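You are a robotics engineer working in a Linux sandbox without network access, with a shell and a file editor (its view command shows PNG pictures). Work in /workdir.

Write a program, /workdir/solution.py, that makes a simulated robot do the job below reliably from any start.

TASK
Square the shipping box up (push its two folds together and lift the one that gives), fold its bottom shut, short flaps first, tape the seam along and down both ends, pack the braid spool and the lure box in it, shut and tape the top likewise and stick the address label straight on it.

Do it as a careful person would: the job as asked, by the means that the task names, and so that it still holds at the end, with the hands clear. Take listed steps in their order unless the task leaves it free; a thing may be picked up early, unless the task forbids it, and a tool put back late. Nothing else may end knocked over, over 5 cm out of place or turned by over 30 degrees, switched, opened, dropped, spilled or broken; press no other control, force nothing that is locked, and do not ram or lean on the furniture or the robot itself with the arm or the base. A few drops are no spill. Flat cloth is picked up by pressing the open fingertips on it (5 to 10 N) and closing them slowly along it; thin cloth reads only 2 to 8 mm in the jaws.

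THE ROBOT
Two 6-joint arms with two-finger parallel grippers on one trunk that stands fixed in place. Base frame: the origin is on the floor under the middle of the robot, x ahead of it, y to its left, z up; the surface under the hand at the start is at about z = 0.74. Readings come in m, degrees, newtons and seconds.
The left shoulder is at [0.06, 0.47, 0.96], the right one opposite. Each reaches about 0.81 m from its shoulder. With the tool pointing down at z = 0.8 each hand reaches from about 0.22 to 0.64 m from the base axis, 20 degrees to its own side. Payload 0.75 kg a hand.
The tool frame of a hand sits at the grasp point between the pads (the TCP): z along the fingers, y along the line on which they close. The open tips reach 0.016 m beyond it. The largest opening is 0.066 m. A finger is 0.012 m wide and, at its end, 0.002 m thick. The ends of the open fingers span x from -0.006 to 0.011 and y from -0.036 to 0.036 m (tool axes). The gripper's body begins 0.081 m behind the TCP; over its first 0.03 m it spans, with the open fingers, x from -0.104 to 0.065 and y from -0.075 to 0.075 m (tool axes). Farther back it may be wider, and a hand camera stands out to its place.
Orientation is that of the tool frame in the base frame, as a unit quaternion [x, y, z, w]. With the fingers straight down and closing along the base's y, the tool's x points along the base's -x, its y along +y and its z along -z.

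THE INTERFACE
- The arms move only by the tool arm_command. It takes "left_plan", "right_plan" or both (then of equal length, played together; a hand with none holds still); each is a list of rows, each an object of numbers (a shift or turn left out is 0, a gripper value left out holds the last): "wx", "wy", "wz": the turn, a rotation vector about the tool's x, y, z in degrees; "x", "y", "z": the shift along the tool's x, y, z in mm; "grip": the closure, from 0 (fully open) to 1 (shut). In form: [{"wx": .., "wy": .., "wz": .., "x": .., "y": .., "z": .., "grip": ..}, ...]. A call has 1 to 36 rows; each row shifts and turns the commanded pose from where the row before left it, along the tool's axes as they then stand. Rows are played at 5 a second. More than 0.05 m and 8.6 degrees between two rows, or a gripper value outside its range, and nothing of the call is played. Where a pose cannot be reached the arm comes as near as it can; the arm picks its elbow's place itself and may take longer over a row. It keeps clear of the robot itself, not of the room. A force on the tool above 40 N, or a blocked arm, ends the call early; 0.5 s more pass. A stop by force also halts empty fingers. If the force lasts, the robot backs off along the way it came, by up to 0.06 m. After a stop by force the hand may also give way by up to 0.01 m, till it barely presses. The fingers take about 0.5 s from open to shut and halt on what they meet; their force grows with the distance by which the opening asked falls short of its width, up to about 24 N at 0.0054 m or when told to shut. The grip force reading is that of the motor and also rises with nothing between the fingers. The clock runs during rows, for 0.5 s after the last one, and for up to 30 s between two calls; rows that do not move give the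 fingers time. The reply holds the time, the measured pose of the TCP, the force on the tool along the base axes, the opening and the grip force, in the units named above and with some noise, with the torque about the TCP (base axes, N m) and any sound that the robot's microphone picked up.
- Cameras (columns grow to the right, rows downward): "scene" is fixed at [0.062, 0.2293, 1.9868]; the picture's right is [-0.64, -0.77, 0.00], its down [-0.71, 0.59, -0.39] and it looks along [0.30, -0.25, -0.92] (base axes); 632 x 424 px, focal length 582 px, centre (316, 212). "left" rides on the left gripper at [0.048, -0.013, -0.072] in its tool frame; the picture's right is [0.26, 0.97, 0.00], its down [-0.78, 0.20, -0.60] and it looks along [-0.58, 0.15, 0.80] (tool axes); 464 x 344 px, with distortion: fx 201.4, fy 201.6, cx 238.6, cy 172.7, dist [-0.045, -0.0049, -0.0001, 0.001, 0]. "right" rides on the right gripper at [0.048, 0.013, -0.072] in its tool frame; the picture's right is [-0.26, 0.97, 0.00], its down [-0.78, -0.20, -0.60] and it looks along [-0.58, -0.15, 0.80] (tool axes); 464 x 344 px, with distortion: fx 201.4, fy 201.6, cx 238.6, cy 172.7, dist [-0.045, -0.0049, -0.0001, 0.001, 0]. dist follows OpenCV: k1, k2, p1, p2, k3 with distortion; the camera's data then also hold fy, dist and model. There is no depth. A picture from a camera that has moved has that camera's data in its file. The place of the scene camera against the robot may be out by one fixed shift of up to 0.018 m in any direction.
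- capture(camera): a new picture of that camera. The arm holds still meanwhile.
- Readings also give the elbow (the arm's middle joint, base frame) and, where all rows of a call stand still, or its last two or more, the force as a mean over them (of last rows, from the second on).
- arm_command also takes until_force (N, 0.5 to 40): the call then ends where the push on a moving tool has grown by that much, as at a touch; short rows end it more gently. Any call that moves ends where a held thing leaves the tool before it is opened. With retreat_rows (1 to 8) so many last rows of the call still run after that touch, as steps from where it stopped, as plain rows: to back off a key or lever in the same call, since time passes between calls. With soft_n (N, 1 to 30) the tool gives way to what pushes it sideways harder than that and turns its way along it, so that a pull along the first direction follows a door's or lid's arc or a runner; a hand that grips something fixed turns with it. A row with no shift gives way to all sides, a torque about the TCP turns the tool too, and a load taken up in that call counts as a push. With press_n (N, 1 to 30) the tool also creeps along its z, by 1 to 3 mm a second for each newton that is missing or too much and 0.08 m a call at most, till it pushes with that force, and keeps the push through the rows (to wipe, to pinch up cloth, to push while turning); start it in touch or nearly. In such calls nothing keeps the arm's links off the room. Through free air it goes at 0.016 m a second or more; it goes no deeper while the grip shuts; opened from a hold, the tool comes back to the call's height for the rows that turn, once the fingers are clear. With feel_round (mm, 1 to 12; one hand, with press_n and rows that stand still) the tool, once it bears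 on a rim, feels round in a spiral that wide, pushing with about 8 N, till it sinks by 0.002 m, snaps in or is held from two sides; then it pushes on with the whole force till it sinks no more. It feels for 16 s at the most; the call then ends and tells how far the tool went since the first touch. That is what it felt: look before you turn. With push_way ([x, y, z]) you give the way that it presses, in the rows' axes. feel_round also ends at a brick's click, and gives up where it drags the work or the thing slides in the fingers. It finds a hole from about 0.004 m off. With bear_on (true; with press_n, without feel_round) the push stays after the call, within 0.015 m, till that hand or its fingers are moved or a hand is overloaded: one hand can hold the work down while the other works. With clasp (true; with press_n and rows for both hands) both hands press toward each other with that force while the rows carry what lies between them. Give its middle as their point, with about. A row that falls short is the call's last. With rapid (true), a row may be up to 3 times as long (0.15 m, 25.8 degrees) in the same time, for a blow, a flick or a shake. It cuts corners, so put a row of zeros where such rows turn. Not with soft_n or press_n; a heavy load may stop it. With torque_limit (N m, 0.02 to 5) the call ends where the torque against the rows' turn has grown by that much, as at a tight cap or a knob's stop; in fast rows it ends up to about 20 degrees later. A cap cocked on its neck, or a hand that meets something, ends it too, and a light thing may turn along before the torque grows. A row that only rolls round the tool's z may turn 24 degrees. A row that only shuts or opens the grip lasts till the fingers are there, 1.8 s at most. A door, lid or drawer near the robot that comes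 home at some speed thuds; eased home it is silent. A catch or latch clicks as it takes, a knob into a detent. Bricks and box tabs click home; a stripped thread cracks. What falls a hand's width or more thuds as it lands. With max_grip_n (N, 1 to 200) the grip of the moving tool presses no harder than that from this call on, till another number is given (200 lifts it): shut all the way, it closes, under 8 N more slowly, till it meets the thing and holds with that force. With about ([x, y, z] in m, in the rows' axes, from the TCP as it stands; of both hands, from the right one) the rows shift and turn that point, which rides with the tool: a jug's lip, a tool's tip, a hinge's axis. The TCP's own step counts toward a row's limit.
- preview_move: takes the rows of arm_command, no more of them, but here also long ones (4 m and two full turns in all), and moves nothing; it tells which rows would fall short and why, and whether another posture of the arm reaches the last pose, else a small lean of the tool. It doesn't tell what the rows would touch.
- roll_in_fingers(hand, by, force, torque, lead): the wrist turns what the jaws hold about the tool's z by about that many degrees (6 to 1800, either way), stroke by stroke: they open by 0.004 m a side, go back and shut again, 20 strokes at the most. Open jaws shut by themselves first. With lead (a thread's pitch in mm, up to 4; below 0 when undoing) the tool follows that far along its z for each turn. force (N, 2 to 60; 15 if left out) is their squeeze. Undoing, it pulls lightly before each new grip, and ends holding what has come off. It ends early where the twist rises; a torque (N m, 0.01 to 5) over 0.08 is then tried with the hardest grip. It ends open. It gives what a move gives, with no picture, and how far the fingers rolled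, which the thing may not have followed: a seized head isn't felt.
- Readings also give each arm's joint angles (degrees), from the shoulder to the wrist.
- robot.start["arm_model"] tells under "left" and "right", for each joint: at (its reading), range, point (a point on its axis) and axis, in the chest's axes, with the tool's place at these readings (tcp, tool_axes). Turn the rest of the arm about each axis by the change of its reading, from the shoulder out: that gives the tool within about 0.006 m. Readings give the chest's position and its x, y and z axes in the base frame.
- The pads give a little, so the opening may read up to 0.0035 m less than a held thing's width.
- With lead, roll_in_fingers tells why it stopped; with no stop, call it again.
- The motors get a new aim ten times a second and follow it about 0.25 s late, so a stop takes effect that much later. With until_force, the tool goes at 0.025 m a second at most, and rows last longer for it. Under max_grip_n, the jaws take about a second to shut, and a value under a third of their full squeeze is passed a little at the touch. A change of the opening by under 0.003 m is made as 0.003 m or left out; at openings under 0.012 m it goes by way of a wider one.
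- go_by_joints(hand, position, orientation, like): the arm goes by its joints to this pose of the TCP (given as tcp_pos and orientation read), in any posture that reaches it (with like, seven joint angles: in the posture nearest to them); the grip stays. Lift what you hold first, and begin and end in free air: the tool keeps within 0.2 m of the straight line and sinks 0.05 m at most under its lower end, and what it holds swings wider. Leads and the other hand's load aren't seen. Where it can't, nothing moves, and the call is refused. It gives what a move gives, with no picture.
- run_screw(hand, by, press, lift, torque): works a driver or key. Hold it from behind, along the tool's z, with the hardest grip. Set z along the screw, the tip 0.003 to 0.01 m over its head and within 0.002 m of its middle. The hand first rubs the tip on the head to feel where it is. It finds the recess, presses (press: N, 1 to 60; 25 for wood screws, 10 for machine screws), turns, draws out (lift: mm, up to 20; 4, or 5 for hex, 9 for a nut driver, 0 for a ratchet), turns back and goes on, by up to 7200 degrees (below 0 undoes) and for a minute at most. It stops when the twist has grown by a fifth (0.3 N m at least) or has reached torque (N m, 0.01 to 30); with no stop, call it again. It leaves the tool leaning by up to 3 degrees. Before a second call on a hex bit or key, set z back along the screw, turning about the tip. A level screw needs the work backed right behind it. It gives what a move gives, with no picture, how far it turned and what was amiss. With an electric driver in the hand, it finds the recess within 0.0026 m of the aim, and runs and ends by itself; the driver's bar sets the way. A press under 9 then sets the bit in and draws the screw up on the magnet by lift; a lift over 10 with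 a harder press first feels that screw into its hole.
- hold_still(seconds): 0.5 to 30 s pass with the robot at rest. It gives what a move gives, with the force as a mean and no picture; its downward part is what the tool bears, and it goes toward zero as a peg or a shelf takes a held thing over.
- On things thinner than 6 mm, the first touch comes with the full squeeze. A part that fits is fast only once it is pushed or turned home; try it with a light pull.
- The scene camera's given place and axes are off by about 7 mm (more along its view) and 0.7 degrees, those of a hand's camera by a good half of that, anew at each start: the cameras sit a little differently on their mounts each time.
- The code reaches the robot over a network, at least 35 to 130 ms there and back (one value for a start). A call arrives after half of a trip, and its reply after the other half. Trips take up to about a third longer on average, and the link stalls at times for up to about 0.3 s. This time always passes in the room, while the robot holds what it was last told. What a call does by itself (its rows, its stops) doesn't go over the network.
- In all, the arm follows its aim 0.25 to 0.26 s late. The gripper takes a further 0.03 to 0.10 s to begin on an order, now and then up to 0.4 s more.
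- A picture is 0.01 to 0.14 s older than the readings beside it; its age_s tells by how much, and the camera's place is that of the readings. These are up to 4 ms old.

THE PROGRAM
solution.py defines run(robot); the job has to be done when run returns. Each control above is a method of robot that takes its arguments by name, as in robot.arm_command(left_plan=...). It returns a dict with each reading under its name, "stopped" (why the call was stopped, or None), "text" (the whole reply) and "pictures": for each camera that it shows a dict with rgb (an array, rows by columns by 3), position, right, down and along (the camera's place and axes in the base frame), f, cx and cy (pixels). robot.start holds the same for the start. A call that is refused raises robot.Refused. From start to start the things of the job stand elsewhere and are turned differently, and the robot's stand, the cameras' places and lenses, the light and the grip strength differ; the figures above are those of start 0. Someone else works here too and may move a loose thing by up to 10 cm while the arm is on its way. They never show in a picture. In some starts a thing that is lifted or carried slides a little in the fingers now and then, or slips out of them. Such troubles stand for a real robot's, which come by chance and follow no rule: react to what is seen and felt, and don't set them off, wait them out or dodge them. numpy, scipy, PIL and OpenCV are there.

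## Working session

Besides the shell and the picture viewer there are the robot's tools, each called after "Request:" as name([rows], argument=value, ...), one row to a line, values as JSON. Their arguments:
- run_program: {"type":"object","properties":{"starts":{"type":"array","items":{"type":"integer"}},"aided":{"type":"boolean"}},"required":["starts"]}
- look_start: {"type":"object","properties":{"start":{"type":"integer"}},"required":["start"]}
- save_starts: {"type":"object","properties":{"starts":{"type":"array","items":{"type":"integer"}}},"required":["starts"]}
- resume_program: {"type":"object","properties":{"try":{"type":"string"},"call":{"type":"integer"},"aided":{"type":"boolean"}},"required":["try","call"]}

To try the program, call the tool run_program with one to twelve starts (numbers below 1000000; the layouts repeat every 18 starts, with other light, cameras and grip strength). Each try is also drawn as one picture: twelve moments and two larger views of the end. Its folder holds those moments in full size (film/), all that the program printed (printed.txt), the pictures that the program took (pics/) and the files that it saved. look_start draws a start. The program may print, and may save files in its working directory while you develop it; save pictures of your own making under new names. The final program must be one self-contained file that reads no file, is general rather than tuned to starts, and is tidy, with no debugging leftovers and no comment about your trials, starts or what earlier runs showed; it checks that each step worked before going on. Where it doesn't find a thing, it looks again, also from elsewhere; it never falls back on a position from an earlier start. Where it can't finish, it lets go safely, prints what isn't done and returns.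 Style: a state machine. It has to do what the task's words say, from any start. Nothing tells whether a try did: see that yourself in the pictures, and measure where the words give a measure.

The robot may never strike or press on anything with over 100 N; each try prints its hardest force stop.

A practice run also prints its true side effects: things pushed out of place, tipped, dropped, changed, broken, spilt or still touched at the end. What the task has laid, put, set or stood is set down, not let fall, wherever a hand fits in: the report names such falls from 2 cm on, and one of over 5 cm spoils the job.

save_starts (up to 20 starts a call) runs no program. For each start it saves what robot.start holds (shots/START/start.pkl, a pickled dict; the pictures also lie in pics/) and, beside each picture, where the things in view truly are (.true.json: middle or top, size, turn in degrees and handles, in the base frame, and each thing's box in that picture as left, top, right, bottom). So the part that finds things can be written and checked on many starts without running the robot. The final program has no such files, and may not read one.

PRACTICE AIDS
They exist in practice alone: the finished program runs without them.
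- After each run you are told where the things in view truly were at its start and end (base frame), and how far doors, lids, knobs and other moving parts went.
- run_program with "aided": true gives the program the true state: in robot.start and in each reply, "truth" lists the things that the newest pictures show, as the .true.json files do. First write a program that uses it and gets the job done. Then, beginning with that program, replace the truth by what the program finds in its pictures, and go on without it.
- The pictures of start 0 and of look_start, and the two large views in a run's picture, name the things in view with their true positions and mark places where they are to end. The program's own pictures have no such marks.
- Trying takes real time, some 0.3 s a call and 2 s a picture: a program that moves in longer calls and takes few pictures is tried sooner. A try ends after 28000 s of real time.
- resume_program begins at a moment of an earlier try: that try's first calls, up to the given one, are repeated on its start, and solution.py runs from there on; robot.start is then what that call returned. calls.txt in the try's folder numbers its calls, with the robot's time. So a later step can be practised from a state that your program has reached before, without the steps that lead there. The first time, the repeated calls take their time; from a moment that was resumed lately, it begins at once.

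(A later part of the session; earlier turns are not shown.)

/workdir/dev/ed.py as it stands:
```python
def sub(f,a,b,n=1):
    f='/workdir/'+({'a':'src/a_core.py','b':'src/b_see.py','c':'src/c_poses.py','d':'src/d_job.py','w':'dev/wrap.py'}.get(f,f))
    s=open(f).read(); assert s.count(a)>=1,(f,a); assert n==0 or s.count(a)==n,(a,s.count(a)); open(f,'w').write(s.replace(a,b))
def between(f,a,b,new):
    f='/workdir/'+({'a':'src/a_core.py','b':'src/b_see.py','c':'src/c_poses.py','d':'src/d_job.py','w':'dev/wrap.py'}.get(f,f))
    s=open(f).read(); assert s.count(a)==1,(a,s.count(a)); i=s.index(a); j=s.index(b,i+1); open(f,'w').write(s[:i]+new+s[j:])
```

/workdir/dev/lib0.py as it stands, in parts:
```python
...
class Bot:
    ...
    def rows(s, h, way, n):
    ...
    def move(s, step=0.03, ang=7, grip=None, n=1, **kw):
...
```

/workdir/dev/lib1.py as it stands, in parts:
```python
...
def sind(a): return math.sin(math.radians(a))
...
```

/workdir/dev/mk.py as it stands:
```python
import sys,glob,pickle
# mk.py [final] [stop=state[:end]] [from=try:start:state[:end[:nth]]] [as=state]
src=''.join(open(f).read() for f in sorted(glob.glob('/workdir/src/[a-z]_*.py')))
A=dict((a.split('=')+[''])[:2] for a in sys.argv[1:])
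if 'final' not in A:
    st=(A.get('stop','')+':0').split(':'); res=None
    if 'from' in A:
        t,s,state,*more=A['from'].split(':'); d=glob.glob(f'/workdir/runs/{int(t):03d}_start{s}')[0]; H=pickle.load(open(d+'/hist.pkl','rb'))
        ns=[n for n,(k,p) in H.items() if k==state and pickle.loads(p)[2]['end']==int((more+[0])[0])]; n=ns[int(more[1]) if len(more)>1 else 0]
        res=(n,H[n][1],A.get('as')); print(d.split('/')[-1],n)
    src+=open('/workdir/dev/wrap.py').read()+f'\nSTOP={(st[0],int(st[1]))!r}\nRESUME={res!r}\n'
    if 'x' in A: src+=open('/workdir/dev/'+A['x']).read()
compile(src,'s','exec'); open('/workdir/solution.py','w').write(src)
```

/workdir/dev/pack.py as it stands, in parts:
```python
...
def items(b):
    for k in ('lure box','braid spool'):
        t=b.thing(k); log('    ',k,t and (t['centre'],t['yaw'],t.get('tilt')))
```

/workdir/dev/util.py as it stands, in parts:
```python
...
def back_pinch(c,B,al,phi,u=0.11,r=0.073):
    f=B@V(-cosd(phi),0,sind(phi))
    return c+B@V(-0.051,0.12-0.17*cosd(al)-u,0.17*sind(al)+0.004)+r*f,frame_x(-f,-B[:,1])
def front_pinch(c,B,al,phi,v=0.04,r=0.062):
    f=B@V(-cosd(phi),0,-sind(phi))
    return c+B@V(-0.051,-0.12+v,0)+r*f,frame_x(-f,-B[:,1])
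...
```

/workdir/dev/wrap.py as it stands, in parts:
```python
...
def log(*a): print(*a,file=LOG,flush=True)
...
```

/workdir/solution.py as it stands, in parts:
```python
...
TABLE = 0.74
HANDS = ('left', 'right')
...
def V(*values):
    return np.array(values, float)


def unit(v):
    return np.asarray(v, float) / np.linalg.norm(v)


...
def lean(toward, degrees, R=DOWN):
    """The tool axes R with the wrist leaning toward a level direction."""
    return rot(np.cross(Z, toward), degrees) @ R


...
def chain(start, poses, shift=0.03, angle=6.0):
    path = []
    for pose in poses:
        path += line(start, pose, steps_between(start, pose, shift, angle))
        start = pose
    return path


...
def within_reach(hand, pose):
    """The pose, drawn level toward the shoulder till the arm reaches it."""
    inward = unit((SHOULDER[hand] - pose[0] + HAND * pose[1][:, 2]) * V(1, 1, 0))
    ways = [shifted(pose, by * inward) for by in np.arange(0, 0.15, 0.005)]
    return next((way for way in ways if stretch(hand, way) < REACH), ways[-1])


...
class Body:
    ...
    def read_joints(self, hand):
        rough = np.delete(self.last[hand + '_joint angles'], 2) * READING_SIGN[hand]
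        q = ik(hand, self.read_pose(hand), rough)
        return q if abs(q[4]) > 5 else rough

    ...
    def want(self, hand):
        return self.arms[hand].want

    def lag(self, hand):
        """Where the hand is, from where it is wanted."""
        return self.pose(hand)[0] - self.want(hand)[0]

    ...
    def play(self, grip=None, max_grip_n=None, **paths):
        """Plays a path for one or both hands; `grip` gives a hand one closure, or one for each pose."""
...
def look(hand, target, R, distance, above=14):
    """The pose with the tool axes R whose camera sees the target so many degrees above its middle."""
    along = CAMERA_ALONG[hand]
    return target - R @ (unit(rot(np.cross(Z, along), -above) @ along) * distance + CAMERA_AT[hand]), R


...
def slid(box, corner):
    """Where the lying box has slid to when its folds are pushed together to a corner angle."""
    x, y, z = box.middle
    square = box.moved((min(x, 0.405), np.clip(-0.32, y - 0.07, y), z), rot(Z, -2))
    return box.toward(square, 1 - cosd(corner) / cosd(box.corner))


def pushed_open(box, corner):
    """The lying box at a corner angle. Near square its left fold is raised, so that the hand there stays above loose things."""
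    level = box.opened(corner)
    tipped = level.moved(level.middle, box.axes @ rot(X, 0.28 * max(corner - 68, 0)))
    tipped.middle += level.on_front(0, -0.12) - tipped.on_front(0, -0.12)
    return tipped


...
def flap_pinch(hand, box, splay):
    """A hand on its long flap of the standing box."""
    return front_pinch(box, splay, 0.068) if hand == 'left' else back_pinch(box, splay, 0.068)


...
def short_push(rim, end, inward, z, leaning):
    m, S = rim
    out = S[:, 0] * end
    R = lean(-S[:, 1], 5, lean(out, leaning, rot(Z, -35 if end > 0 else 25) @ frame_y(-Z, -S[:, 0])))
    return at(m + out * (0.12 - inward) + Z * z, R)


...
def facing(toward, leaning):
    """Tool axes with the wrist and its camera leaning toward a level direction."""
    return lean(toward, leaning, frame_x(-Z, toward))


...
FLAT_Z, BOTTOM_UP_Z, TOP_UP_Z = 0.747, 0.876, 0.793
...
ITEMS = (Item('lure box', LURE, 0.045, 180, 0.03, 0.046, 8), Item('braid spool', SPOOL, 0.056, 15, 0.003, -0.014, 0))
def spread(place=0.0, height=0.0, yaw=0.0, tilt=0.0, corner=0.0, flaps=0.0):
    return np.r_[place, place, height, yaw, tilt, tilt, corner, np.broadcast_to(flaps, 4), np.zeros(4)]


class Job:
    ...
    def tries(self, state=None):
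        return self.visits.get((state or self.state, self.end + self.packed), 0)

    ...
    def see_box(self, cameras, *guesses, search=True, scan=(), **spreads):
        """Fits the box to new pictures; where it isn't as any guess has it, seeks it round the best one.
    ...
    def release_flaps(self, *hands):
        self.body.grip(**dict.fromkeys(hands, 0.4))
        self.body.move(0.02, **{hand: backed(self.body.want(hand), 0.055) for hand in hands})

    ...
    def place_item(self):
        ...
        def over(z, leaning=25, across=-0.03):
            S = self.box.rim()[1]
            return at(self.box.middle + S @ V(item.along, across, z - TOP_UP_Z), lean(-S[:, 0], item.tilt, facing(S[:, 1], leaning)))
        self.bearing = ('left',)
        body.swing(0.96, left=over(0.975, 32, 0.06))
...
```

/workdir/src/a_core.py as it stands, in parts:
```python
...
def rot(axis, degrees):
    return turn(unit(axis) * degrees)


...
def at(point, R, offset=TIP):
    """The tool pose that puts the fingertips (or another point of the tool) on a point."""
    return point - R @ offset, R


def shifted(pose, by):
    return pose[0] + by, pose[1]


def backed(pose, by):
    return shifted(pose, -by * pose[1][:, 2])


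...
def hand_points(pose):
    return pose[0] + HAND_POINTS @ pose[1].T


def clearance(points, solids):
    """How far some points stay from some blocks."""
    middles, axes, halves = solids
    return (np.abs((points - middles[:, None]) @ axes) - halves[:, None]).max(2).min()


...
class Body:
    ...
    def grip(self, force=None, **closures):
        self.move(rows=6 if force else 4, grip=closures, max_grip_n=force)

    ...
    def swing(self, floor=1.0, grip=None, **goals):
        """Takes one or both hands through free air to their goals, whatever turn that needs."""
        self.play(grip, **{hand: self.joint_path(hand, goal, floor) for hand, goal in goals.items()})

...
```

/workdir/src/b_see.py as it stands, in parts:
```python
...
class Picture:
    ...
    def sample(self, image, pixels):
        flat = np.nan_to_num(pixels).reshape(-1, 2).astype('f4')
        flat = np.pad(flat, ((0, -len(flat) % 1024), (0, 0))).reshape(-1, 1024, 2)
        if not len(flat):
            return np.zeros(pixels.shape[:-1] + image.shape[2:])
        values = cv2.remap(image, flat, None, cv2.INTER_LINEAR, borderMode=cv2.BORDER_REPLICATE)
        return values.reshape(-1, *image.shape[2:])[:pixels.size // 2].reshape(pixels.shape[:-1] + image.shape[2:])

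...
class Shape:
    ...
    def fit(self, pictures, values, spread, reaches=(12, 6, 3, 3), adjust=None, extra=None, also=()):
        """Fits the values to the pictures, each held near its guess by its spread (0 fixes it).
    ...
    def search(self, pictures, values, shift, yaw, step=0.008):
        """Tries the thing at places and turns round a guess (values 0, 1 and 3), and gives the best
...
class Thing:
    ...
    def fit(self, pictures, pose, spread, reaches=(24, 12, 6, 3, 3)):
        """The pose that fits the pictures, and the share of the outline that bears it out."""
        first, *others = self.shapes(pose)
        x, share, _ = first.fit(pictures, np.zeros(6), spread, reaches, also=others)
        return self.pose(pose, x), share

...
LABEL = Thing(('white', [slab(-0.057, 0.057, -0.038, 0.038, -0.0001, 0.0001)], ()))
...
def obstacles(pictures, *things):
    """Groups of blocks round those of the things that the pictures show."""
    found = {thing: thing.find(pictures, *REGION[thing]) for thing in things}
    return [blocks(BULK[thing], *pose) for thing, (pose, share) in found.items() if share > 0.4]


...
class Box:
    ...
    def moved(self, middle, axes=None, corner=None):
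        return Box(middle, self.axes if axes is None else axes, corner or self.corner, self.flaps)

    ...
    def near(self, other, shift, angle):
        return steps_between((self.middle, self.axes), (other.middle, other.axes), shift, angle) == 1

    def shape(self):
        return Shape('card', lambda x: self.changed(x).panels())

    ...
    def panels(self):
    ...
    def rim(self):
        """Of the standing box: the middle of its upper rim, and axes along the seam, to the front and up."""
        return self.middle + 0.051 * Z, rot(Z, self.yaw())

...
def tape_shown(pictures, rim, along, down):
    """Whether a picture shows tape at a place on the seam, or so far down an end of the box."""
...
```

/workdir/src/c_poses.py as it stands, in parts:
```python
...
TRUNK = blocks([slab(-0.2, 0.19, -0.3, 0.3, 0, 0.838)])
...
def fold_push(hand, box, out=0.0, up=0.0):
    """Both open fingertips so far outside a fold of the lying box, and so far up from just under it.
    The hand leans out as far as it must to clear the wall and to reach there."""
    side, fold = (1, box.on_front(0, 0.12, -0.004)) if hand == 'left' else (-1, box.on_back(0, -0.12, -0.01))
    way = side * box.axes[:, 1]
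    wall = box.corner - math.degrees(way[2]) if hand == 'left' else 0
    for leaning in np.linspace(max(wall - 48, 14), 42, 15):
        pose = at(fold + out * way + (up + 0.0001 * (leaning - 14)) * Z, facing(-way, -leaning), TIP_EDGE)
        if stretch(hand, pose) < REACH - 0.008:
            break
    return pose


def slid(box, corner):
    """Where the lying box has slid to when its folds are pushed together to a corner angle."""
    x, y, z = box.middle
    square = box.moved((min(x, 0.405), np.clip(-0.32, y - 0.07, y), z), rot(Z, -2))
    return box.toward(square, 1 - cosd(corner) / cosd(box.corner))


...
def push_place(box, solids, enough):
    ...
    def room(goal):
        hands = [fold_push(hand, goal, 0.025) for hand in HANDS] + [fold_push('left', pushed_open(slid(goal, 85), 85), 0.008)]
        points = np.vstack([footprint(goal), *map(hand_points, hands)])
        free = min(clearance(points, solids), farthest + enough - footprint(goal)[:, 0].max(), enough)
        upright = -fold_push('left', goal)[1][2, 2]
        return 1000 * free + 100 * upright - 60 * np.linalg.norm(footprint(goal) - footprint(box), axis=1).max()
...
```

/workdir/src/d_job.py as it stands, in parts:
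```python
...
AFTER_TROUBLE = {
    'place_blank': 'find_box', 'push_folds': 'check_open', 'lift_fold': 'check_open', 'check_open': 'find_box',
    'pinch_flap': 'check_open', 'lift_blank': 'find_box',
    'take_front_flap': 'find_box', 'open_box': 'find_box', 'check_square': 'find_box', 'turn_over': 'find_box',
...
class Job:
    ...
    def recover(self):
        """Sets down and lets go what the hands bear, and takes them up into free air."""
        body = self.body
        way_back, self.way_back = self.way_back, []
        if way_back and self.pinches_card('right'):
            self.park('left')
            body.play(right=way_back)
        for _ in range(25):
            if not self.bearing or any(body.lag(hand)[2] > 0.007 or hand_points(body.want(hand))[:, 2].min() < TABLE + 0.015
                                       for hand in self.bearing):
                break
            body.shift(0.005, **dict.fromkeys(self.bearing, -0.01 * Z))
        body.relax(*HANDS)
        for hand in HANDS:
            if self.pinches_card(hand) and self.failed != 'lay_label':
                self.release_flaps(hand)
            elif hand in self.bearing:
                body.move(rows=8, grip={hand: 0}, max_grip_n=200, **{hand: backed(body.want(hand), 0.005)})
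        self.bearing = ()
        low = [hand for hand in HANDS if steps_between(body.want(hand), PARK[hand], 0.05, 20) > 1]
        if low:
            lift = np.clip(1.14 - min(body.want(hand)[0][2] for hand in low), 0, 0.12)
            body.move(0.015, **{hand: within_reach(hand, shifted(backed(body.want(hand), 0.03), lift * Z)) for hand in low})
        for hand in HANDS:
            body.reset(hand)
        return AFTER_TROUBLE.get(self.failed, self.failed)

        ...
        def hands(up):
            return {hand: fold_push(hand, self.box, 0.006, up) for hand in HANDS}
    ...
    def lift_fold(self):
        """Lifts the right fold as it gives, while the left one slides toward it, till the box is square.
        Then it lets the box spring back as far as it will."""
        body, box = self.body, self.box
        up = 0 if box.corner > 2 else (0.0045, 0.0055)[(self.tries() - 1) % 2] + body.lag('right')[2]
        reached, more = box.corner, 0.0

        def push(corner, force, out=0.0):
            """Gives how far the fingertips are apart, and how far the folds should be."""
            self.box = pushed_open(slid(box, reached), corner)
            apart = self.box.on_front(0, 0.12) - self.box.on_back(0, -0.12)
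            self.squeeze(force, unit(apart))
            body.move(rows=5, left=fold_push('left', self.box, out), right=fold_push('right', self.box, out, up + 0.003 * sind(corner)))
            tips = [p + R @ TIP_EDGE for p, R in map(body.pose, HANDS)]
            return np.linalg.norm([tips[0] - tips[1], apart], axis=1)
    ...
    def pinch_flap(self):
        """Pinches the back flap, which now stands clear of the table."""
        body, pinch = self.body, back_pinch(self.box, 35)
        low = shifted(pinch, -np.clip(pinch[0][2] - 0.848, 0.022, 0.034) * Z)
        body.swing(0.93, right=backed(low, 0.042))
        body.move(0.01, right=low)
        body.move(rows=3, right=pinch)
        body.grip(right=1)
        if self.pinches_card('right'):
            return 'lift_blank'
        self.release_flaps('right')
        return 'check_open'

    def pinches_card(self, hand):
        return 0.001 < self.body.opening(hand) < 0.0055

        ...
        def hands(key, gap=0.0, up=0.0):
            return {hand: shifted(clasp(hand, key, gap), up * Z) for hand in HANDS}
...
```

```bash
cd /workdir && cat > dev/lf.py <<'E'
import sys,glob,re
for t in sys.argv[1:]:
  for d in sorted(glob.glob(f'/workdir/runs/{int(t):03d}_start*')):
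    L=open(d+'/log.txt').read().split('\n')
    for i,l in enumerate(L):
        if l.startswith('== lift_fold'):
            R=lambda l:[int(v) for v in re.search(r'\|r (-?\d+) (-?\d+) (-?\d+) e (-?\d+) (-?\d+) (-?\d+) F (-?\d+) (-?\d+) (-?\d+)',l).groups()]
            touch=R([k for k in L[:i] if '|r' in k][-1]); rows=[]
            for k in L[i+1:]:
                if k.startswith('=='): break
                if '|l' in k and '|r' in k: rows.append(k)
            c=lambda l:(re.search(r' c(\d+)',l) or [0,'-'])[1]
            cs=[int(c(k)) for k in rows if c(k)!='-']
            print(d[-11:],'touch',touch[2],'F',touch[8],'| above',[R(k)[2]-touch[2] for k in rows[1:5]],'Fy',[R(k)[7] for k in rows[2:5]],'c',[c(k) for k in rows[2:6]],'max',max(cs+[0]))
E
python3 dev/lf.py 109 110
```

```text
/109_start0 touch 757 F 12 | above [5, 6, 19, 35] Fy [-2, 0, 1] c ['2', '2', '2', '-'] max 2
/109_start1 touch 757 F 23 | above [7, 7, 15, 34] Fy [-18, -16, -17] c ['2', '5', '11', '18'] max 91
109_start11 touch 758 F 19 | above [5, 5, 16, 35] Fy [-16, -18, -17] c ['2', '6', '12', '18'] max 86
109_start11 touch 758 F 19 | above [7, 7, 19, 38] Fy [-18, -18, -17] c ['2', '6', '13', '20'] max 82
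109_start11 touch 758 F 16 | above [6, 6, 17, 36] Fy [-15, -18, -17] c ['2', '6', '12', '19'] max 84
109_start11 touch 758 F 16 | above [7, 8, 20, 39] Fy [-18, -18, -18] c ['3', '7', '14', '20'] max 93
109_start13 touch 759 F 17 | above [5, 5, 16, 34] Fy [-15, -18, -18] c ['2', '6', '11', '18'] max 91
109_start16 touch 757 F 17 | above [4, 4, 15, 34] Fy [-15, -15, -16] c ['2', '5', '11', '18'] max 89
/109_start2 touch 759 F 21 | above [4, 3, 16, 34] Fy [-18, -17, -18] c ['2', '6', '12', '19'] max 90
/109_start3 touch 756 F 14 | above [6, 7, 17, 36] Fy [-17, -17, -18] c ['2', '6', '12', '19'] max 92
/109_start4 touch 755 F 11 | above [6, 6, 16, 34] Fy [-18, -18, -16] c ['2', '5', '11', '18'] max 91
/109_start5 touch 756 F 11 | above [5, 6, 18, 37] Fy [-18, -18, -18] c ['2', '6', '12', '19'] max 81
/109_start5 touch 762 F 32 | above [58, 58, 69, 81] Fy [0, 0, -2] c ['2', '-', '-', '-'] max 2
/109_start5 touch 756 F 13 | above [5, 6, 18, 37] Fy [-19, -19, -17] c ['2', '6', '12', '18'] max 100
/109_start6 touch 757 F 14 | above [5, 5, 17, 34] Fy [-18, -17, -18] c ['2', '6', '11', '17'] max 94
/109_start8 touch 758 F 16 | above [6, 6, 19, 35] Fy [-16, -18, -18] c ['-', '6', '12', '18'] max 99
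/109_start9 touch 757 F 11 | above [5, 5, 16, 35] Fy [-17, -16, -14] c ['2', '5', '12', '18'] max 91
110_start36 touch 758 F 17 | above [6, 5, 16, 33] Fy [-16, -17, -17] c ['2', '5', '11', '18'] max 95
110_start37 touch 757 F 18 | above [7, 7, 15, 34] Fy [-17, -18, -17] c ['-', '4', '11', '18'] max 95
110_start40 touch 758 F 21 | above [6, 6, 17, 17] Fy [-16, 0, 1] c ['2', '2', '-', '-'] max 2
110_start40 touch 756 F 24 | above [5, 4, 16, 35] Fy [-16, -18, -17] c ['2', '5', '12', '18'] max 95
110_start41 touch 756 F 11 | above [7, 7, 19, 36] Fy [-17, -19, -18] c ['2', '6', '12', '18'] max 95
110_start45 touch 757 F 15 | above [7, 6, 17, 35] Fy [-15, -15, -15] c ['2', '6', '12', '18'] max 95
110_start46 touch 759 F 31 | above [7, 7, 16, 37] Fy [-18, -17, -18] c ['2', '5', '12', '18'] max 95
110_start47 touch 758 F 17 | above [8, 8, 18, 18] Fy [-17, 1, 1] c ['2', '2', '-', '-'] max 2
110_start47 touch 758 F 13 | above [6, 7, 18, 38] Fy [-17, -18, -17] c ['-', '6', '12', '19'] max 94
110_start48 touch 756 F 10 | above [6, 6, 17, 36] Fy [-16, -16, -16] c ['2', '6', '12', '19'] max 90
110_start51 touch 756 F 16 | above [6, 7, 14, 33] Fy [-15, -15, -16] c ['2', '4', '11', '17'] max 96
110_start62 touch 758 F 15 | above [6, 7, 20, 38] Fy [-17, -18, -17] c ['2', '7', '13', '19'] max 97
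```

```bash
cd /workdir && python3 - <<'E'
import sys; sys.path.insert(0,'dev')
from ed import *
sub('c',"square = box.moved((min(x, 0.405), np.clip(-0.32, y - 0.07, y), z), rot(Z, -2))","square = box.moved((0.44, np.clip(-0.31, y - 0.07, y), z), rot(Z, 6))")
sub('c',"    x, y, z = box.middle\n    square","    _, y, z = box.middle\n    square")
sub('c',"""    wall = box.corner - math.degrees(way[2]) if hand == 'left' else 0
    for leaning in np.linspace(max(wall - 48, 14), 42, 15):
        pose = at(fold + out * way + (up + 0.0001 * (leaning - 14)) * Z,""","""    least = max(box.corner - math.degrees(way[2]) - 47, 5) if hand == 'left' else 14
    for leaning in np.linspace(least, 42, 15):
        pose = at(fold + out * way + (up + 0.0001 * (leaning - 14)) * Z,""")
sub('c',"upright = -fold_push('left', goal)[1][2, 2]","upright = min(-hands[0][1][2, 2], 0.98)")
sub('c',"def front_pinch(",'''def astride_flap(box):
    """The open right hand round the back flap of the lying box, with its lower finger as far under that as the trunk allows."""
    pinch = back_pinch(box, 35)
    return shifted(pinch, -np.clip(pinch[0][2] - 0.848, 0.026, 0.034) * Z)


def front_pinch(''')
sub('d','''        return 'pinch_flap' if box.corner > 28 else 'push_folds\'''','''        return 'pinch_flap' if box.corner > 26 and clearance(hand_points(astride_flap(box)), TRUNK) > 0.009 else 'push_folds\'''')
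between('d',"        body, pinch = self.body, back_pinch(self.box, 35)","        body.grip(right=1)",'''        body, astride = self.body, astride_flap(self.box)
        body.swing(0.93, right=backed(astride, 0.042))
        body.move(0.01, right=astride)
        body.move(rows=3, right=back_pinch(self.box, 35))
''')
sub('d',"if self.pinches_card(hand) and self.failed != 'lay_label':","if (self.pinches_card(hand) and self.failed != 'lay_label') or (self.failed, hand) == ('pinch_flap', 'right'):")
sub('d',"(0.0045, 0.0055)[","(0.003, 0.004)[")
sub('d',"body.move(rows=5, left=fold_push('left', self.box, out), right=fold_push('right', self.box, out, up + 0.003 * sind(corner)))","""body.move(rows=8 if corner < 15 else 5, left=fold_push('left', self.box, out),
                      right=fold_push('right', self.box, out, up + 0.003 * sind(corner)))""")
E
cd dev; python3 plan.py | cut -c1-150; cd ..; dev/P2 110 41 pick_item 200 | awk '/^== pick_item/{n++} n==2' | head -14 | cut -c1-130; dev/P2 110 62 place_item 12 | cut -c1-130
```

```text
0: [ 0.4   -0.175] 0 -> [ 0.45 -0.17] 0 lean 5 endreach 95 t4.4 foot-spool 4, foot-label 5, foot-gun 8, l-label 6
1: [ 0.359 -0.092] -17 -> [ 0.4   -0.102] -8 lean 5 endreach 142 t4.1 foot-spool 6, foot-gun 3, l-spool 11, r-gun 6, end-spool 12
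2: [ 0.4   -0.175] 0 -> [ 0.4   -0.155] 0 lean 5 endreach 103 t4.4 end-spool 12
3: [ 0.4   -0.225] 0 -> [ 0.4   -0.215] 4 lean 5 endreach 58 t5.2 end-spool 12
4: [ 0.45  -0.175] 0 -> [ 0.4 -0.2] -4 lean 5 endreach 71 t4.5 foot-spool 10, foot-gun 9, r-gun 6, end-spool 12
5: [ 0.404 -0.249] 13 -> [ 0.4   -0.239] 12 lean 5 endreach 38 t5.6 foot-spool -0, foot-gun -2, l-spool 6, r-gun 4, end-spool 12
6: [ 0.351 -0.184] 15 -> [ 0.4   -0.214] 12 lean 5 endreach 57 t4.3 
7: [ 0.4   -0.175] 0 -> [ 0.4   -0.155] 0 lean 5 endreach 103 t4.2 end-spool 12
8: [ 0.45  -0.225] 0 -> [ 0.42  -0.225] 12 lean 5 endreach 49 t4.9 foot-gun 11
9: [ 0.365 -0.134] 16 -> [ 0.4   -0.089] 12 lean 5 endreach 145 t4.0 end-spool 12
10: [ 0.392 -0.205] 9 -> [ 0.42  -0.185] 12 lean 5 endreach 79 t4.7 foot-gun 11, r-gun 11
11: [ 0.45  -0.225] 0 -> [ 0.45  -0.205] 0 lean 8 endreach 69 t5.1 
12: [ 0.42  -0.204] 13 -> [ 0.42  -0.229] 12 lean 5 endreach 46 t4.7 end-spool 12
13: [ 0.468 -0.217] 6 -> [ 0.4   -0.197] 8 lean 5 endreach 71 t5.0 end-spool 12
14: [ 0.383 -0.191] 2 -> [ 0.4   -0.196] 4 lean 5 endreach 72 t4.7 end-spool 12
15: [ 0.42  -0.131] -9 -> [ 0.4   -0.121] -8 lean 5 endreach 129 t4.1 
16: [ 0.488 -0.155] 17 -> [ 0.42 -0.14] 0 lean 5 endreach 115 t3.8 end-spool 12
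17: [ 0.457 -0.204] 7 -> [ 0.44  -0.194] 0 lean 5 endreach 76 t3.4 end-spool 12
== pick_item end 1 at call 313 cpu 43
#314|l 363 244 1017 e 3 0 -1 F 5 -4 1  || 366 -85 792 yaw 1 up -1.00 c92 [1 1 1 -1]
#317|l 401 41 971 e 2 -1 1 F -6 7 -1  || 366 -85 792 yaw 1 up -1.00 c92 [1 1 1 -1]
#318|l 401 42 846 e 2 0 1 F 1 -0 3  L 413 -84 765 y-89 t0 || 366 -86 792 yaw 1 up -1.00 c92 [2 1 1 -1]
#319|l 399 41 844 e 0 -1 -1 F 4 -6 -1  L 413 -85 765 y-89 t0 || 366 -87 792 yaw 1 up -1.00 c92 [2 1 1 -1]
#321|l 399 40 815 e -1 0 0 F 0 1 2  L 413 -86 765 y-88 t0 || 366 -88 792 yaw 1 up -1.00 c92 [2 1 1 -1]
#322|l 407 30 796 e 6 -11 26 F -7 11 21  L 418 -92 765 y-86 t0 || 370 -96 792 yaw 3 up -1.00 c92 [1 1 1 -1]
#323|l 407 29 796 e 6 -11 27 F -7 11 22 
#324|l 401 36 987 e 0 -4 -2 F 0 -1 -3  || 371 -96 792 yaw 3 up -1.00 c92 [-0 1 1 -1]
== place_box end 1 at call 324 cpu 44
#325|l 291 94 1022 e 2 -3 1 F 4 -5 2  |r 329 -226 1090 e -1 0 0 F -4 -4 -4  || 370 -96 792 yaw 3 up -1.00 c92 [-0 1 1 -1]
      seen 373 -99 793 yaw 3 up -1.00 c92 [1 4 2 -1] ERR 2 -2 1 [ 0.  -0.  -0.5] c0
#329|l 287 -20 969 e 2 -2 2 F -5 12 -2 w53.0 g0 |r 462 -177 970 e 1 0 3 F -5 -3 -1 w52.6 g0 || 371 -96 792 yaw 3 up -1.00 c92 [-0 
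#330|l 286 -19 909 e 1 -2 -3 F 2 -3 2 w53.0 g0 |r 461 -178 915 e 0 1 3 F 1 0 2 w52.6 g0
== place_item end 1 at call 303 cpu 44
#304|l 416 -21 991 e 1 -1 2 F -8 8 -1 w44.2 g9 L 416 -3 977 y-90 t11
      seen 372 -90 793 yaw 0 up -1.00 c91 [2 0 2 1] ERR 1 2 1 [ 0. -0.  0.] c-1
#307|l 412 -107 962 e -5 3 -21 F -5 7 -2 w44.2 g10 LIMl -1 L 413 -89 948 y-91 t10
#308|l 412 -105 895 e -5 7 -19 F -2 3 1 w44.2 g10 LIMl -2 L 413 -87 884 y-90 t7 || 372 -91 793 yaw 0 up -1.00 c92 [1 1 1 -1]
#309|l 409 -103 864 e -7 9 -18 F -2 4 -0 w44.2 g10 LIMl -3 L 410 -83 853 y-90 t7 || 372 -91 792 yaw 0 up -1.00 c92 [1 1 1 -1]
#310|l 413 -107 844 e -3 5 -12 F -3 5 1 w44.2 g10 LIMl -2 L 414 -87 833 y-90 t8
#311|l 418 -119 831 e 1 -6 1 F 3 -5 -4 w44.2 g10 LIMl -1 L 419 -99 819 y-90 t9
#312|l 416 -114 799 e 0 -2 -5 F 6 -9 -1 w44.2 g10 LIMl -0 L 417 -94 788 y-89 t8
#313|l 419 -119 807 e 3 -7 29 F -2 4 1 w44.2 g10 LIMl -0 L 421 -99 795 y-90 t10
#314|l 407 -100 863 e -10 13 -31 F 0 -1 -5 w44.2 g10 LIMl -3 L 408 -80 854 y-90 t7
#315|l 418 -84 976 e 2 -2 -7 F 10 -14 1 w44.2 g10 LIMl -2 L 419 -65 964 y-90 t9 || 372 -90 792 yaw 0 up -1.00 c92 [-0 1 1 -1]
```

```bash
cd /workdir && python3 - <<'E'
import sys; sys.path.insert(0,'dev')
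from ed import *
sub('d',"""            return at(self.box.middle + S @ V(item.along, across, z - TOP_UP_Z), lean(-S[:, 0], item.tilt, facing(S[:, 1], leaning)))
""","""            R = lean(-S[:, 0], item.tilt, facing(S[:, 1], leaning))
            return within_reach('left', at(self.box.middle + S @ V(item.along, across, z - TOP_UP_Z), R))
""")
sub('a',"np.arange(0, 0.15, 0.005)]","np.arange(0, 0.15, 0.002)]")
E
python3 dev/mk.py final; awk 'length>130{print FILENAME":"FNR": "length}' src/*.py; awk 'length>120' solution.py | wc -l; python3 - <<'E'
import ast,re,collections
s=open('/workdir/solution.py').read(); t=ast.parse(s)
names=[n.name for n in ast.walk(t) if isinstance(n,(ast.FunctionDef,ast.ClassDef))]+[x.id for n in t.body if isinstance(n,ast.Assign) for tg in n.targets for x in ast.walk(tg) if isinstance(x,ast.Name)]
print([n for n in names if len(re.findall(r'\b'+n+r'\b',s))<2])
at=collections.Counter((n.attr,type(n.ctx).__name__) for n in ast.walk(t) if isinstance(n,ast.Attribute))
print([a for a,c in at if c=='Store' and (a,'Load') not in at])
E
```

```text
src/d_job.py:5: 131
src/d_job.py:6: 134
src/d_job.py:7: 136
src/d_job.py:8: 131
src/d_job.py:122: 131
src/d_job.py:175: 136
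src/d_job.py:427: 135
src/d_job.py:725: 140
src/d_job.py:833: 131
40
[]
[]
```

```bash
cd /workdir && awk 'length>120{print substr(FILENAME,5,1)":"FNR":"$0}' src/*.py | cut -c1-175
```

```text
a:335:        self.call('go_by_joints', hand=hand, position=p.tolist(), orientation=Rotation.from_matrix(R).as_quat().tolist(),
a:359:            reply = self.call('arm_command', **{hand + '_plan': plan[first:first + 36] for hand, plan in rows.items()}, **extra)
b:231:                score += ((picture.sample(colour, pixels - across) - picture.sample(colour, pixels + across)) * seen).sum(1)
b:266:        x, contrast = self.shapes(origin)[0].search(pictures, np.r_[middle, 0, 0, 0], shift, yaw, 0.008 if yaw else 0.005)
b:415:            picture = Picture(camera, self.body.call('capture', camera=camera)['pictures'][camera], self.tints.get(camera))
b:419:                picture.q, picture.given = self.body.read_joints(camera), (R.T @ (picture.pose[0] - p), R.T @ picture.pose[1])
b:427:        """Sets a picture's pose by its camera's errors; for a hand's camera those of the joints and the base come first."""
c:48:    """The lying box at a corner angle. Near square its left fold is raised, so that the hand there stays above loose things."""
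c:61:        hands = [fold_push(hand, goal, 0.025) for hand in HANDS] + [fold_push('left', pushed_open(slid(goal, 85), 85), 0.008)]
c:77:    """The open right hand round the back flap of the lying box, with its lower finger as far under that as the trunk allows."""
c:117:    return path + chain(path[-1], [short_push(rim, end, 0.034, -0.052, 10), short_push(rim, end, 0.014, -0.06, 6)], 0.005)
c:203:        return min(free, 2 * limits, enough) + 0.1 * min(free, 25) + 0.05 * limits - 0.025 * (angles[1] ** 2 + angles[2] ** 2)
d:5:SURVEY = {'left': ((-61, -2, 123, -14, 19, 8), (-63, 18, 97, 18, 23, 107), (-82, 41, 57, 41, 61, 147), (-37, 37, 58, -25, 66, 123),
d:6:                   (-45, 39, 54, -35, 84, -4), (-31, 38, 67, -56, 75, -26), (-44, 1, 127, -110, 19, -94), (-82, 39, 60, 30, 63, -91)),
d:7:          'right': ((67, -28, 148, -53, 51, -31), (57, -9, 125, -35, 44, -105), (77, 38, 63, -51, 105, -92), (83, 35, 64, -30, 89, 142),
d:8:                    (17, 34, 69, 35, 91, 86), (-14, -26, 150, 66, 48, 133), (37, -43, 149, 18, 36, 53), (9, -26, 147, 55, 54, -2))}
d:28:# An item is gripped so far from its middle, and set down so far along the box with the hand tilted so far from the far wall.
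d:81:            if not self.bearing or any(body.lag(hand)[2] > 0.007 or hand_points(body.want(hand))[:, 2].min() < TABLE + 0.015
d:87:            if (self.pinches_card(hand) and self.failed != 'lay_label') or (self.failed, hand) == ('pinch_flap', 'right'):
d:95:            body.move(0.015, **{hand: within_reach(hand, shifted(backed(body.want(hand), 0.03), lift * Z)) for hand in low})
d:122:            x, share, _ = guess.shape().fit(pictures, start, spread(0.02, yaw=5, corner=8 * (guess.corner > 2)), (20, 12, 6, 3, 3))
d:169:        self.body.swing(target[2] + 0.13, left=within_reach('left', look('left', target, facing(unit(V(-0.3, 1, 0)), 28), 0.36)),
d:175:        return self.see_box(['scene', *HANDS], scan=scan, place=0.015, yaw=5, corner=4, flaps=[6 * (flap in scan) for flap in range(4)])
d:240:        return 'push_folds' if self.see_box(['scene', *HANDS], goal, place=0.02, yaw=4).near(goal, 0.012, 6) else 'place_blank'
d:305:        return 'pinch_flap' if box.corner > 26 and clearance(hand_points(astride_flap(box)), TRUNK) > 0.009 else 'push_folds'
d:347:        box = self.see_box(['scene', 'left'], self.hanging, search=False, place=0.01, height=0.01, yaw=4, tilt=6, corner=5)
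d:377:        self.body.play(left=[front_pinch(box, clear_splay(box)) for box in boxes], right=[back_pinch(box, 12) for box in boxes])
d:383:        body.swing(self.box.middle[2] + 0.16, dict.fromkeys(hands, 0.2), **{hand: backed(pinches[hand], 0.055) for hand in hands})
d:401:            self.body.play(**{hand: [flap_pinch(hand, on_way, -box.flaps[OWN_FLAP[hand]]) for on_way in way] for hand in hands})
d:427:        body.swing(box.middle[2] + 0.16, dict.fromkeys(HANDS, 1), **{hand: shifted(path[0], 0.06 * Z) for hand, path in paths.items()})
d:439:        """Folds the front flap while the right hand holds the box, then the back flap; the left hand keeps both down."""
d:461:            body.play(right=[flap_pinch('right', box, angle) for angle in (*range(16, -18, -4), *[-17] * 10, -12, -8, -4, 0)])
d:539:        """The right hand's pose that puts the roller at a place over the seam's line, if the gun gives by `flex` degrees."""
d:545:        """Takes the roller to a place, pushing with so many newtons along the seam and upward; steers it on the seam."""
d:725:        self.end = int(self.packed or not all(tape_shown(self.pictures, bottom_up.rim(), along, 0) for along in (-0.06, -0.02, 0.02, 0.06)))
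d:743:        solids = [self.box.panels(), TRUNK] + obstacles(pictures, LABEL, *(later.thing for later in ITEMS[self.packed + 1:]))
d:813:        self.body.swing(0.97, dict.fromkeys(HANDS, 0), left=PARK['left'], right=look('right', floor, facing(-Y, 0), 0.32, 30))
d:833:        if min(clearance(hand_points(pinch(x, 0)), self.box.panels()) for x in (-0.035, -0.01, 0.014)) < 0.02 and self.tries() < 3:
d:860:        """Lines the hanging label up with the seam and lays it beside that; the right hand pins it as the left lets go."""
d:874:            (p, R), share = LABEL.fit(self.eyes.take('right', 'scene'), guess, (0.006, 0.006, 0.003, 6, 4, 6), (16, 8, 4, 3))
```

```bash
cd /workdir && cp -r src src_pre_wrap && python3 - <<'E'
import sys,re,ast,glob; sys.path.insert(0,'dev')
from ed import *
between('d',"SURVEY = {","FLAT_Z,","""# The joint angles from which each hand's camera looks at the flat box for the calibration.
SURVEY = {'left': ((-61, -2, 123, -14, 19, 8), (-63, 18, 97, 18, 23, 107), (-82, 41, 57, 41, 61, 147),
                   (-37, 37, 58, -25, 66, 123), (-45, 39, 54, -35, 84, -4), (-31, 38, 67, -56, 75, -26),
                   (-44, 1, 127, -110, 19, -94), (-82, 39, 60, 30, 63, -91)),
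          'right': ((67, -28, 148, -53, 51, -31), (57, -9, 125, -35, 44, -105), (77, 38, 63, -51, 105, -92),
                    (83, 35, 64, -30, 89, 142), (17, 34, 69, 35, 91, 86), (-14, -26, 150, 66, 48, 133),
                    (37, -43, 149, 18, 36, 53), (9, -26, 147, 55, 54, -2))}
""")
sub('b',"Sets a picture's pose by its camera's errors; for a hand's camera those of the joints and the base come first.","Sets a picture's pose by its camera's errors; for a hand's camera those of its arm come first.")
sub('c',"The lying box at a corner angle. Near square its left fold is raised, so that the hand there stays above loose things.","The lying box at a corner angle. Near square its left fold rises, to keep the hand there above loose things.")
sub('c',"The open right hand round the back flap of the lying box, with its lower finger as far under that as the trunk allows.","The open right hand round the back flap of the lying box, as low as the trunk allows.")
sub('d',"# An item is gripped so far from its middle, and set down so far along the box with the hand tilted so far from the far wall.","# An item is gripped `offset` from its middle, and set down `along` the box with the hand at a `tilt` to the far wall.")
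sub('d',"Folds the front flap while the right hand holds the box, then the back flap; the left hand keeps both down.","Folds the front flap as the right hand holds the box, then the back one; the left hand keeps both down.")
sub('d',"The right hand's pose that puts the roller at a place over the seam's line, if the gun gives by `flex` degrees.","The hand's pose that puts the roller at a place over the seam's line, if the gun gives by `flex` degrees.")
sub('d',"Takes the roller to a place, pushing with so many newtons along the seam and upward; steers it on the seam.","Steers the roller to a place on the seam's line, pushing with so many newtons along that and upward.")
sub('d',"Lines the hanging label up with the seam and lays it beside that; the right hand pins it as the left lets go.","Lines the label up with the seam and lays it beside that; the right hand pins it as the left lets go.")
sub('c',"""        return min(free, 2 * limits, enough) + 0.1 * min(free, 25) + 0.05 * limits - 0.025 * (angles[1] ** 2 + angles[2] ** 2)""","""        awry = angles[1] ** 2 + angles[2] ** 2
        return min(free, 2 * limits, enough) + 0.1 * min(free, 25) + 0.05 * limits - 0.025 * awry""")
sub('c',"""        hands = [fold_push(hand, goal, 0.025) for hand in HANDS] + [fold_push('left', pushed_open(slid(goal, 85), 85), 0.008)]""","""        hands = [fold_push(hand, goal, 0.025) for hand in HANDS]
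        hands.append(fold_push('left', pushed_open(slid(goal, 85), 85), 0.008))""")
sub('c',"""    return path + chain(path[-1], [short_push(rim, end, 0.034, -0.052, 10), short_push(rim, end, 0.014, -0.06, 6)], 0.005)""","""    deeper = [short_push(rim, end, 0.034, -0.052, 10), short_push(rim, end, 0.014, -0.06, 6)]
    return path + chain(path[-1], deeper, 0.005)""")
sub('d',"""            if not self.bearing or any(body.lag(hand)[2] > 0.007 or hand_points(body.want(hand))[:, 2].min() < TABLE + 0.015
                                       for hand in self.bearing):
""","""            landed = [body.lag(hand)[2] > 0.007 or hand_points(body.want(hand))[:, 2].min() < TABLE + 0.015
                      for hand in self.bearing]
            if any(landed) or not self.bearing:
""")
sub('d',"""            if (self.pinches_card(hand) and self.failed != 'lay_label') or (self.failed, hand) == ('pinch_flap', 'right'):""","""            astride = self.failed == 'pinch_flap' and hand == 'right'
            if astride or (self.pinches_card(hand) and self.failed != 'lay_label'):""")
sub('d',"""            body.move(0.015, **{hand: within_reach(hand, shifted(backed(body.want(hand), 0.03), lift * Z)) for hand in low})""","""            clear = {hand: shifted(backed(body.want(hand), 0.03), lift * Z) for hand in low}
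            body.move(0.015, **{hand: within_reach(hand, pose) for hand, pose in clear.items()})""")
sub('d',"""            x, share, _ = guess.shape().fit(pictures, start, spread(0.02, yaw=5, corner=8 * (guess.corner > 2)), (20, 12, 6, 3, 3))""","""            spreads = spread(0.02, yaw=5, corner=8 * (guess.corner > 2))
            x, share, _ = guess.shape().fit(pictures, start, spreads, (20, 12, 6, 3, 3))""")
sub('d',"""        self.body.swing(target[2] + 0.13, left=within_reach('left', look('left', target, facing(unit(V(-0.3, 1, 0)), 28), 0.36)),
                        right=look('right', target, facing(unit(V(-0.1, -1, 0)), 10), 0.38))""","""        left = look('left', target, facing(unit(V(-0.3, 1, 0)), 28), 0.36)
        right = look('right', target, facing(unit(V(-0.1, -1, 0)), 10), 0.38)
        self.body.swing(target[2] + 0.13, left=within_reach('left', left), right=right)""")
sub('d',"""        return self.see_box(['scene', *HANDS], scan=scan, place=0.015, yaw=5, corner=4, flaps=[6 * (flap in scan) for flap in range(4)])""","""        flaps = [6 * (flap in scan) for flap in range(4)]
        return self.see_box(['scene', *HANDS], scan=scan, place=0.015, yaw=5, corner=4, flaps=flaps)""")
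sub('d',"""        return 'push_folds' if self.see_box(['scene', *HANDS], goal, place=0.02, yaw=4).near(goal, 0.012, 6) else 'place_blank'""","""        box = self.see_box(['scene', *HANDS], goal, place=0.02, yaw=4)
        return 'push_folds' if box.near(goal, 0.012, 6) else 'place_blank'""")
sub('d',"""        return 'pinch_flap' if box.corner > 26 and clearance(hand_points(astride_flap(box)), TRUNK) > 0.009 else 'push_folds'""","""        room = clearance(hand_points(astride_flap(box)), TRUNK)
        return 'pinch_flap' if box.corner > 26 and room > 0.009 else 'push_folds'""")
sub('d',"""        self.end = int(self.packed or not all(tape_shown(self.pictures, bottom_up.rim(), along, 0) for along in (-0.06, -0.02, 0.02, 0.06)))""","""        tape_on_top = all(tape_shown(self.pictures, bottom_up.rim(), along, 0) for along in (-0.06, -0.02, 0.02, 0.06))
        self.end = 0 if tape_on_top and not self.packed else 1""")
sub('d',"""        solids = [self.box.panels(), TRUNK] + obstacles(pictures, LABEL, *(later.thing for later in ITEMS[self.packed + 1:]))""","""        others = [later.thing for later in ITEMS[self.packed + 1:]]
        solids = [self.box.panels(), TRUNK] + obstacles(pictures, LABEL, *others)""")
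sub('d',"""        if min(clearance(hand_points(pinch(x, 0)), self.box.panels()) for x in (-0.035, -0.01, 0.014)) < 0.02 and self.tries() < 3:""","""        room = min(clearance(hand_points(pinch(x, 0)), self.box.panels()) for x in (-0.035, -0.01, 0.014))
        if room < 0.02 and self.tries() < 3:""")
sub('b',"""                score += ((picture.sample(colour, pixels - across) - picture.sample(colour, pixels + across)) * seen).sum(1)""","""                step = picture.sample(colour, pixels - across) - picture.sample(colour, pixels + across)
                score += (step * seen).sum(1)""".replace('step','drop'))
sub('b',"""                picture.q, picture.given = self.body.read_joints(camera), (R.T @ (picture.pose[0] - p), R.T @ picture.pose[1])""","""                picture.q = self.body.read_joints(camera)
                picture.given = R.T @ (picture.pose[0] - p), R.T @ picture.pose[1]""")
for f in sorted(glob.glob('src/[a-z]_*.py')):
    src=open(f).read(); out=[]
    for l in src.split('\n'):
        if len(l)>120:
            st=[];c=[]
            for i,ch in enumerate(l):
                if ch in '([{': st.append(i)
                elif ch in ')]}' and st: st.pop()
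                elif ch==',' and len(st)==1 and i<119 and st[0]+1+len(l)-i-2<=120: c.append((i,st[0]))
            if c:
                i,o=c[-1]; out+=[l[:i+1],' '*(o+1)+l[i+2:]]; print(out[-2].strip()[-40:],'//',out[-1].strip()[:50]); continue
            print('LEFT',l)
        out.append(l)
    new='\n'.join(out); assert ast.dump(ast.parse(new))==ast.dump(ast.parse(src)); open(f,'w').write(new)
E
python3 dev/mk.py final; awk 'length>120' solution.py; sed -n 215,240p src/b_see.py | grep -n "drop"; python3 dev/mk.py
```

```text
joints', hand=hand, position=p.tolist(), // orientation=Rotation.from_matrix(R).as_quat().toli
t + 36] for hand, plan in rows.items()}, // **extra)
res, np.r_[middle, 0, 0, 0], shift, yaw, // 0.008 if yaw else 0.005)
re', camera=camera)['pictures'][camera], // self.tints.get(camera))
 place=0.01, height=0.01, yaw=4, tilt=6, // corner=5)
ox, clear_splay(box)) for box in boxes], // right=[back_pinch(box, 12) for box in boxes])
le[2] + 0.16, dict.fromkeys(hands, 0.2), // **{hand: backed(pinches[hand], 0.055) for hand in 
LEFT             self.body.play(**{hand: [flap_pinch(hand, on_way, -box.flaps[OWN_FLAP[hand]]) for on_way in way] for hand in hands})
ddle[2] + 0.16, dict.fromkeys(HANDS, 1), // **{hand: shifted(path[0], 0.06 * Z) for hand, path
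LEFT             body.play(right=[flap_pinch('right', box, angle) for angle in (*range(16, -18, -4), *[-17] * 10, -12, -8, -4, 0)])
t.fromkeys(HANDS, 0), left=PARK['left'], // right=look('right', floor, facing(-Y, 0), 0.32, 30
, guess, (0.006, 0.006, 0.003, 6, 4, 6), // (16, 8, 4, 3))
            self.body.play(**{hand: [flap_pinch(hand, on_way, -box.flaps[OWN_FLAP[hand]]) for on_way in way] for hand in hands})
            body.play(right=[flap_pinch('right', box, angle) for angle in (*range(16, -18, -4), *[-17] * 10, -12, -8, -4, 0)])
17:                drop = picture.sample(colour, pixels - across) - picture.sample(colour, pixels + across)
18:                score += (drop * seen).sum(1)
```

```bash
cd /workdir && python3 - <<'E'
import sys; sys.path.insert(0,'dev')
from ed import *
sub('d',"""for on_way in way] for hand in hands})
            self.release_flaps(*hands)""","""for on_way in way]
                              for hand in hands})
            self.release_flaps(*hands)""")
sub('d',"""            body.play(right=[flap_pinch('right', box, angle) for angle in (*range(16, -18, -4), *[-17] * 10, -12, -8, -4, 0)])""","""            bend_upright = *range(16, -18, -4), *[-17] * 10, -12, -8, -4, 0
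            body.play(right=[flap_pinch('right', box, angle) for angle in bend_upright])""")
E
python3 dev/mk.py final; awk 'length>120' solution.py | wc -l; python3 dev/mk.py
```

```text
0
```

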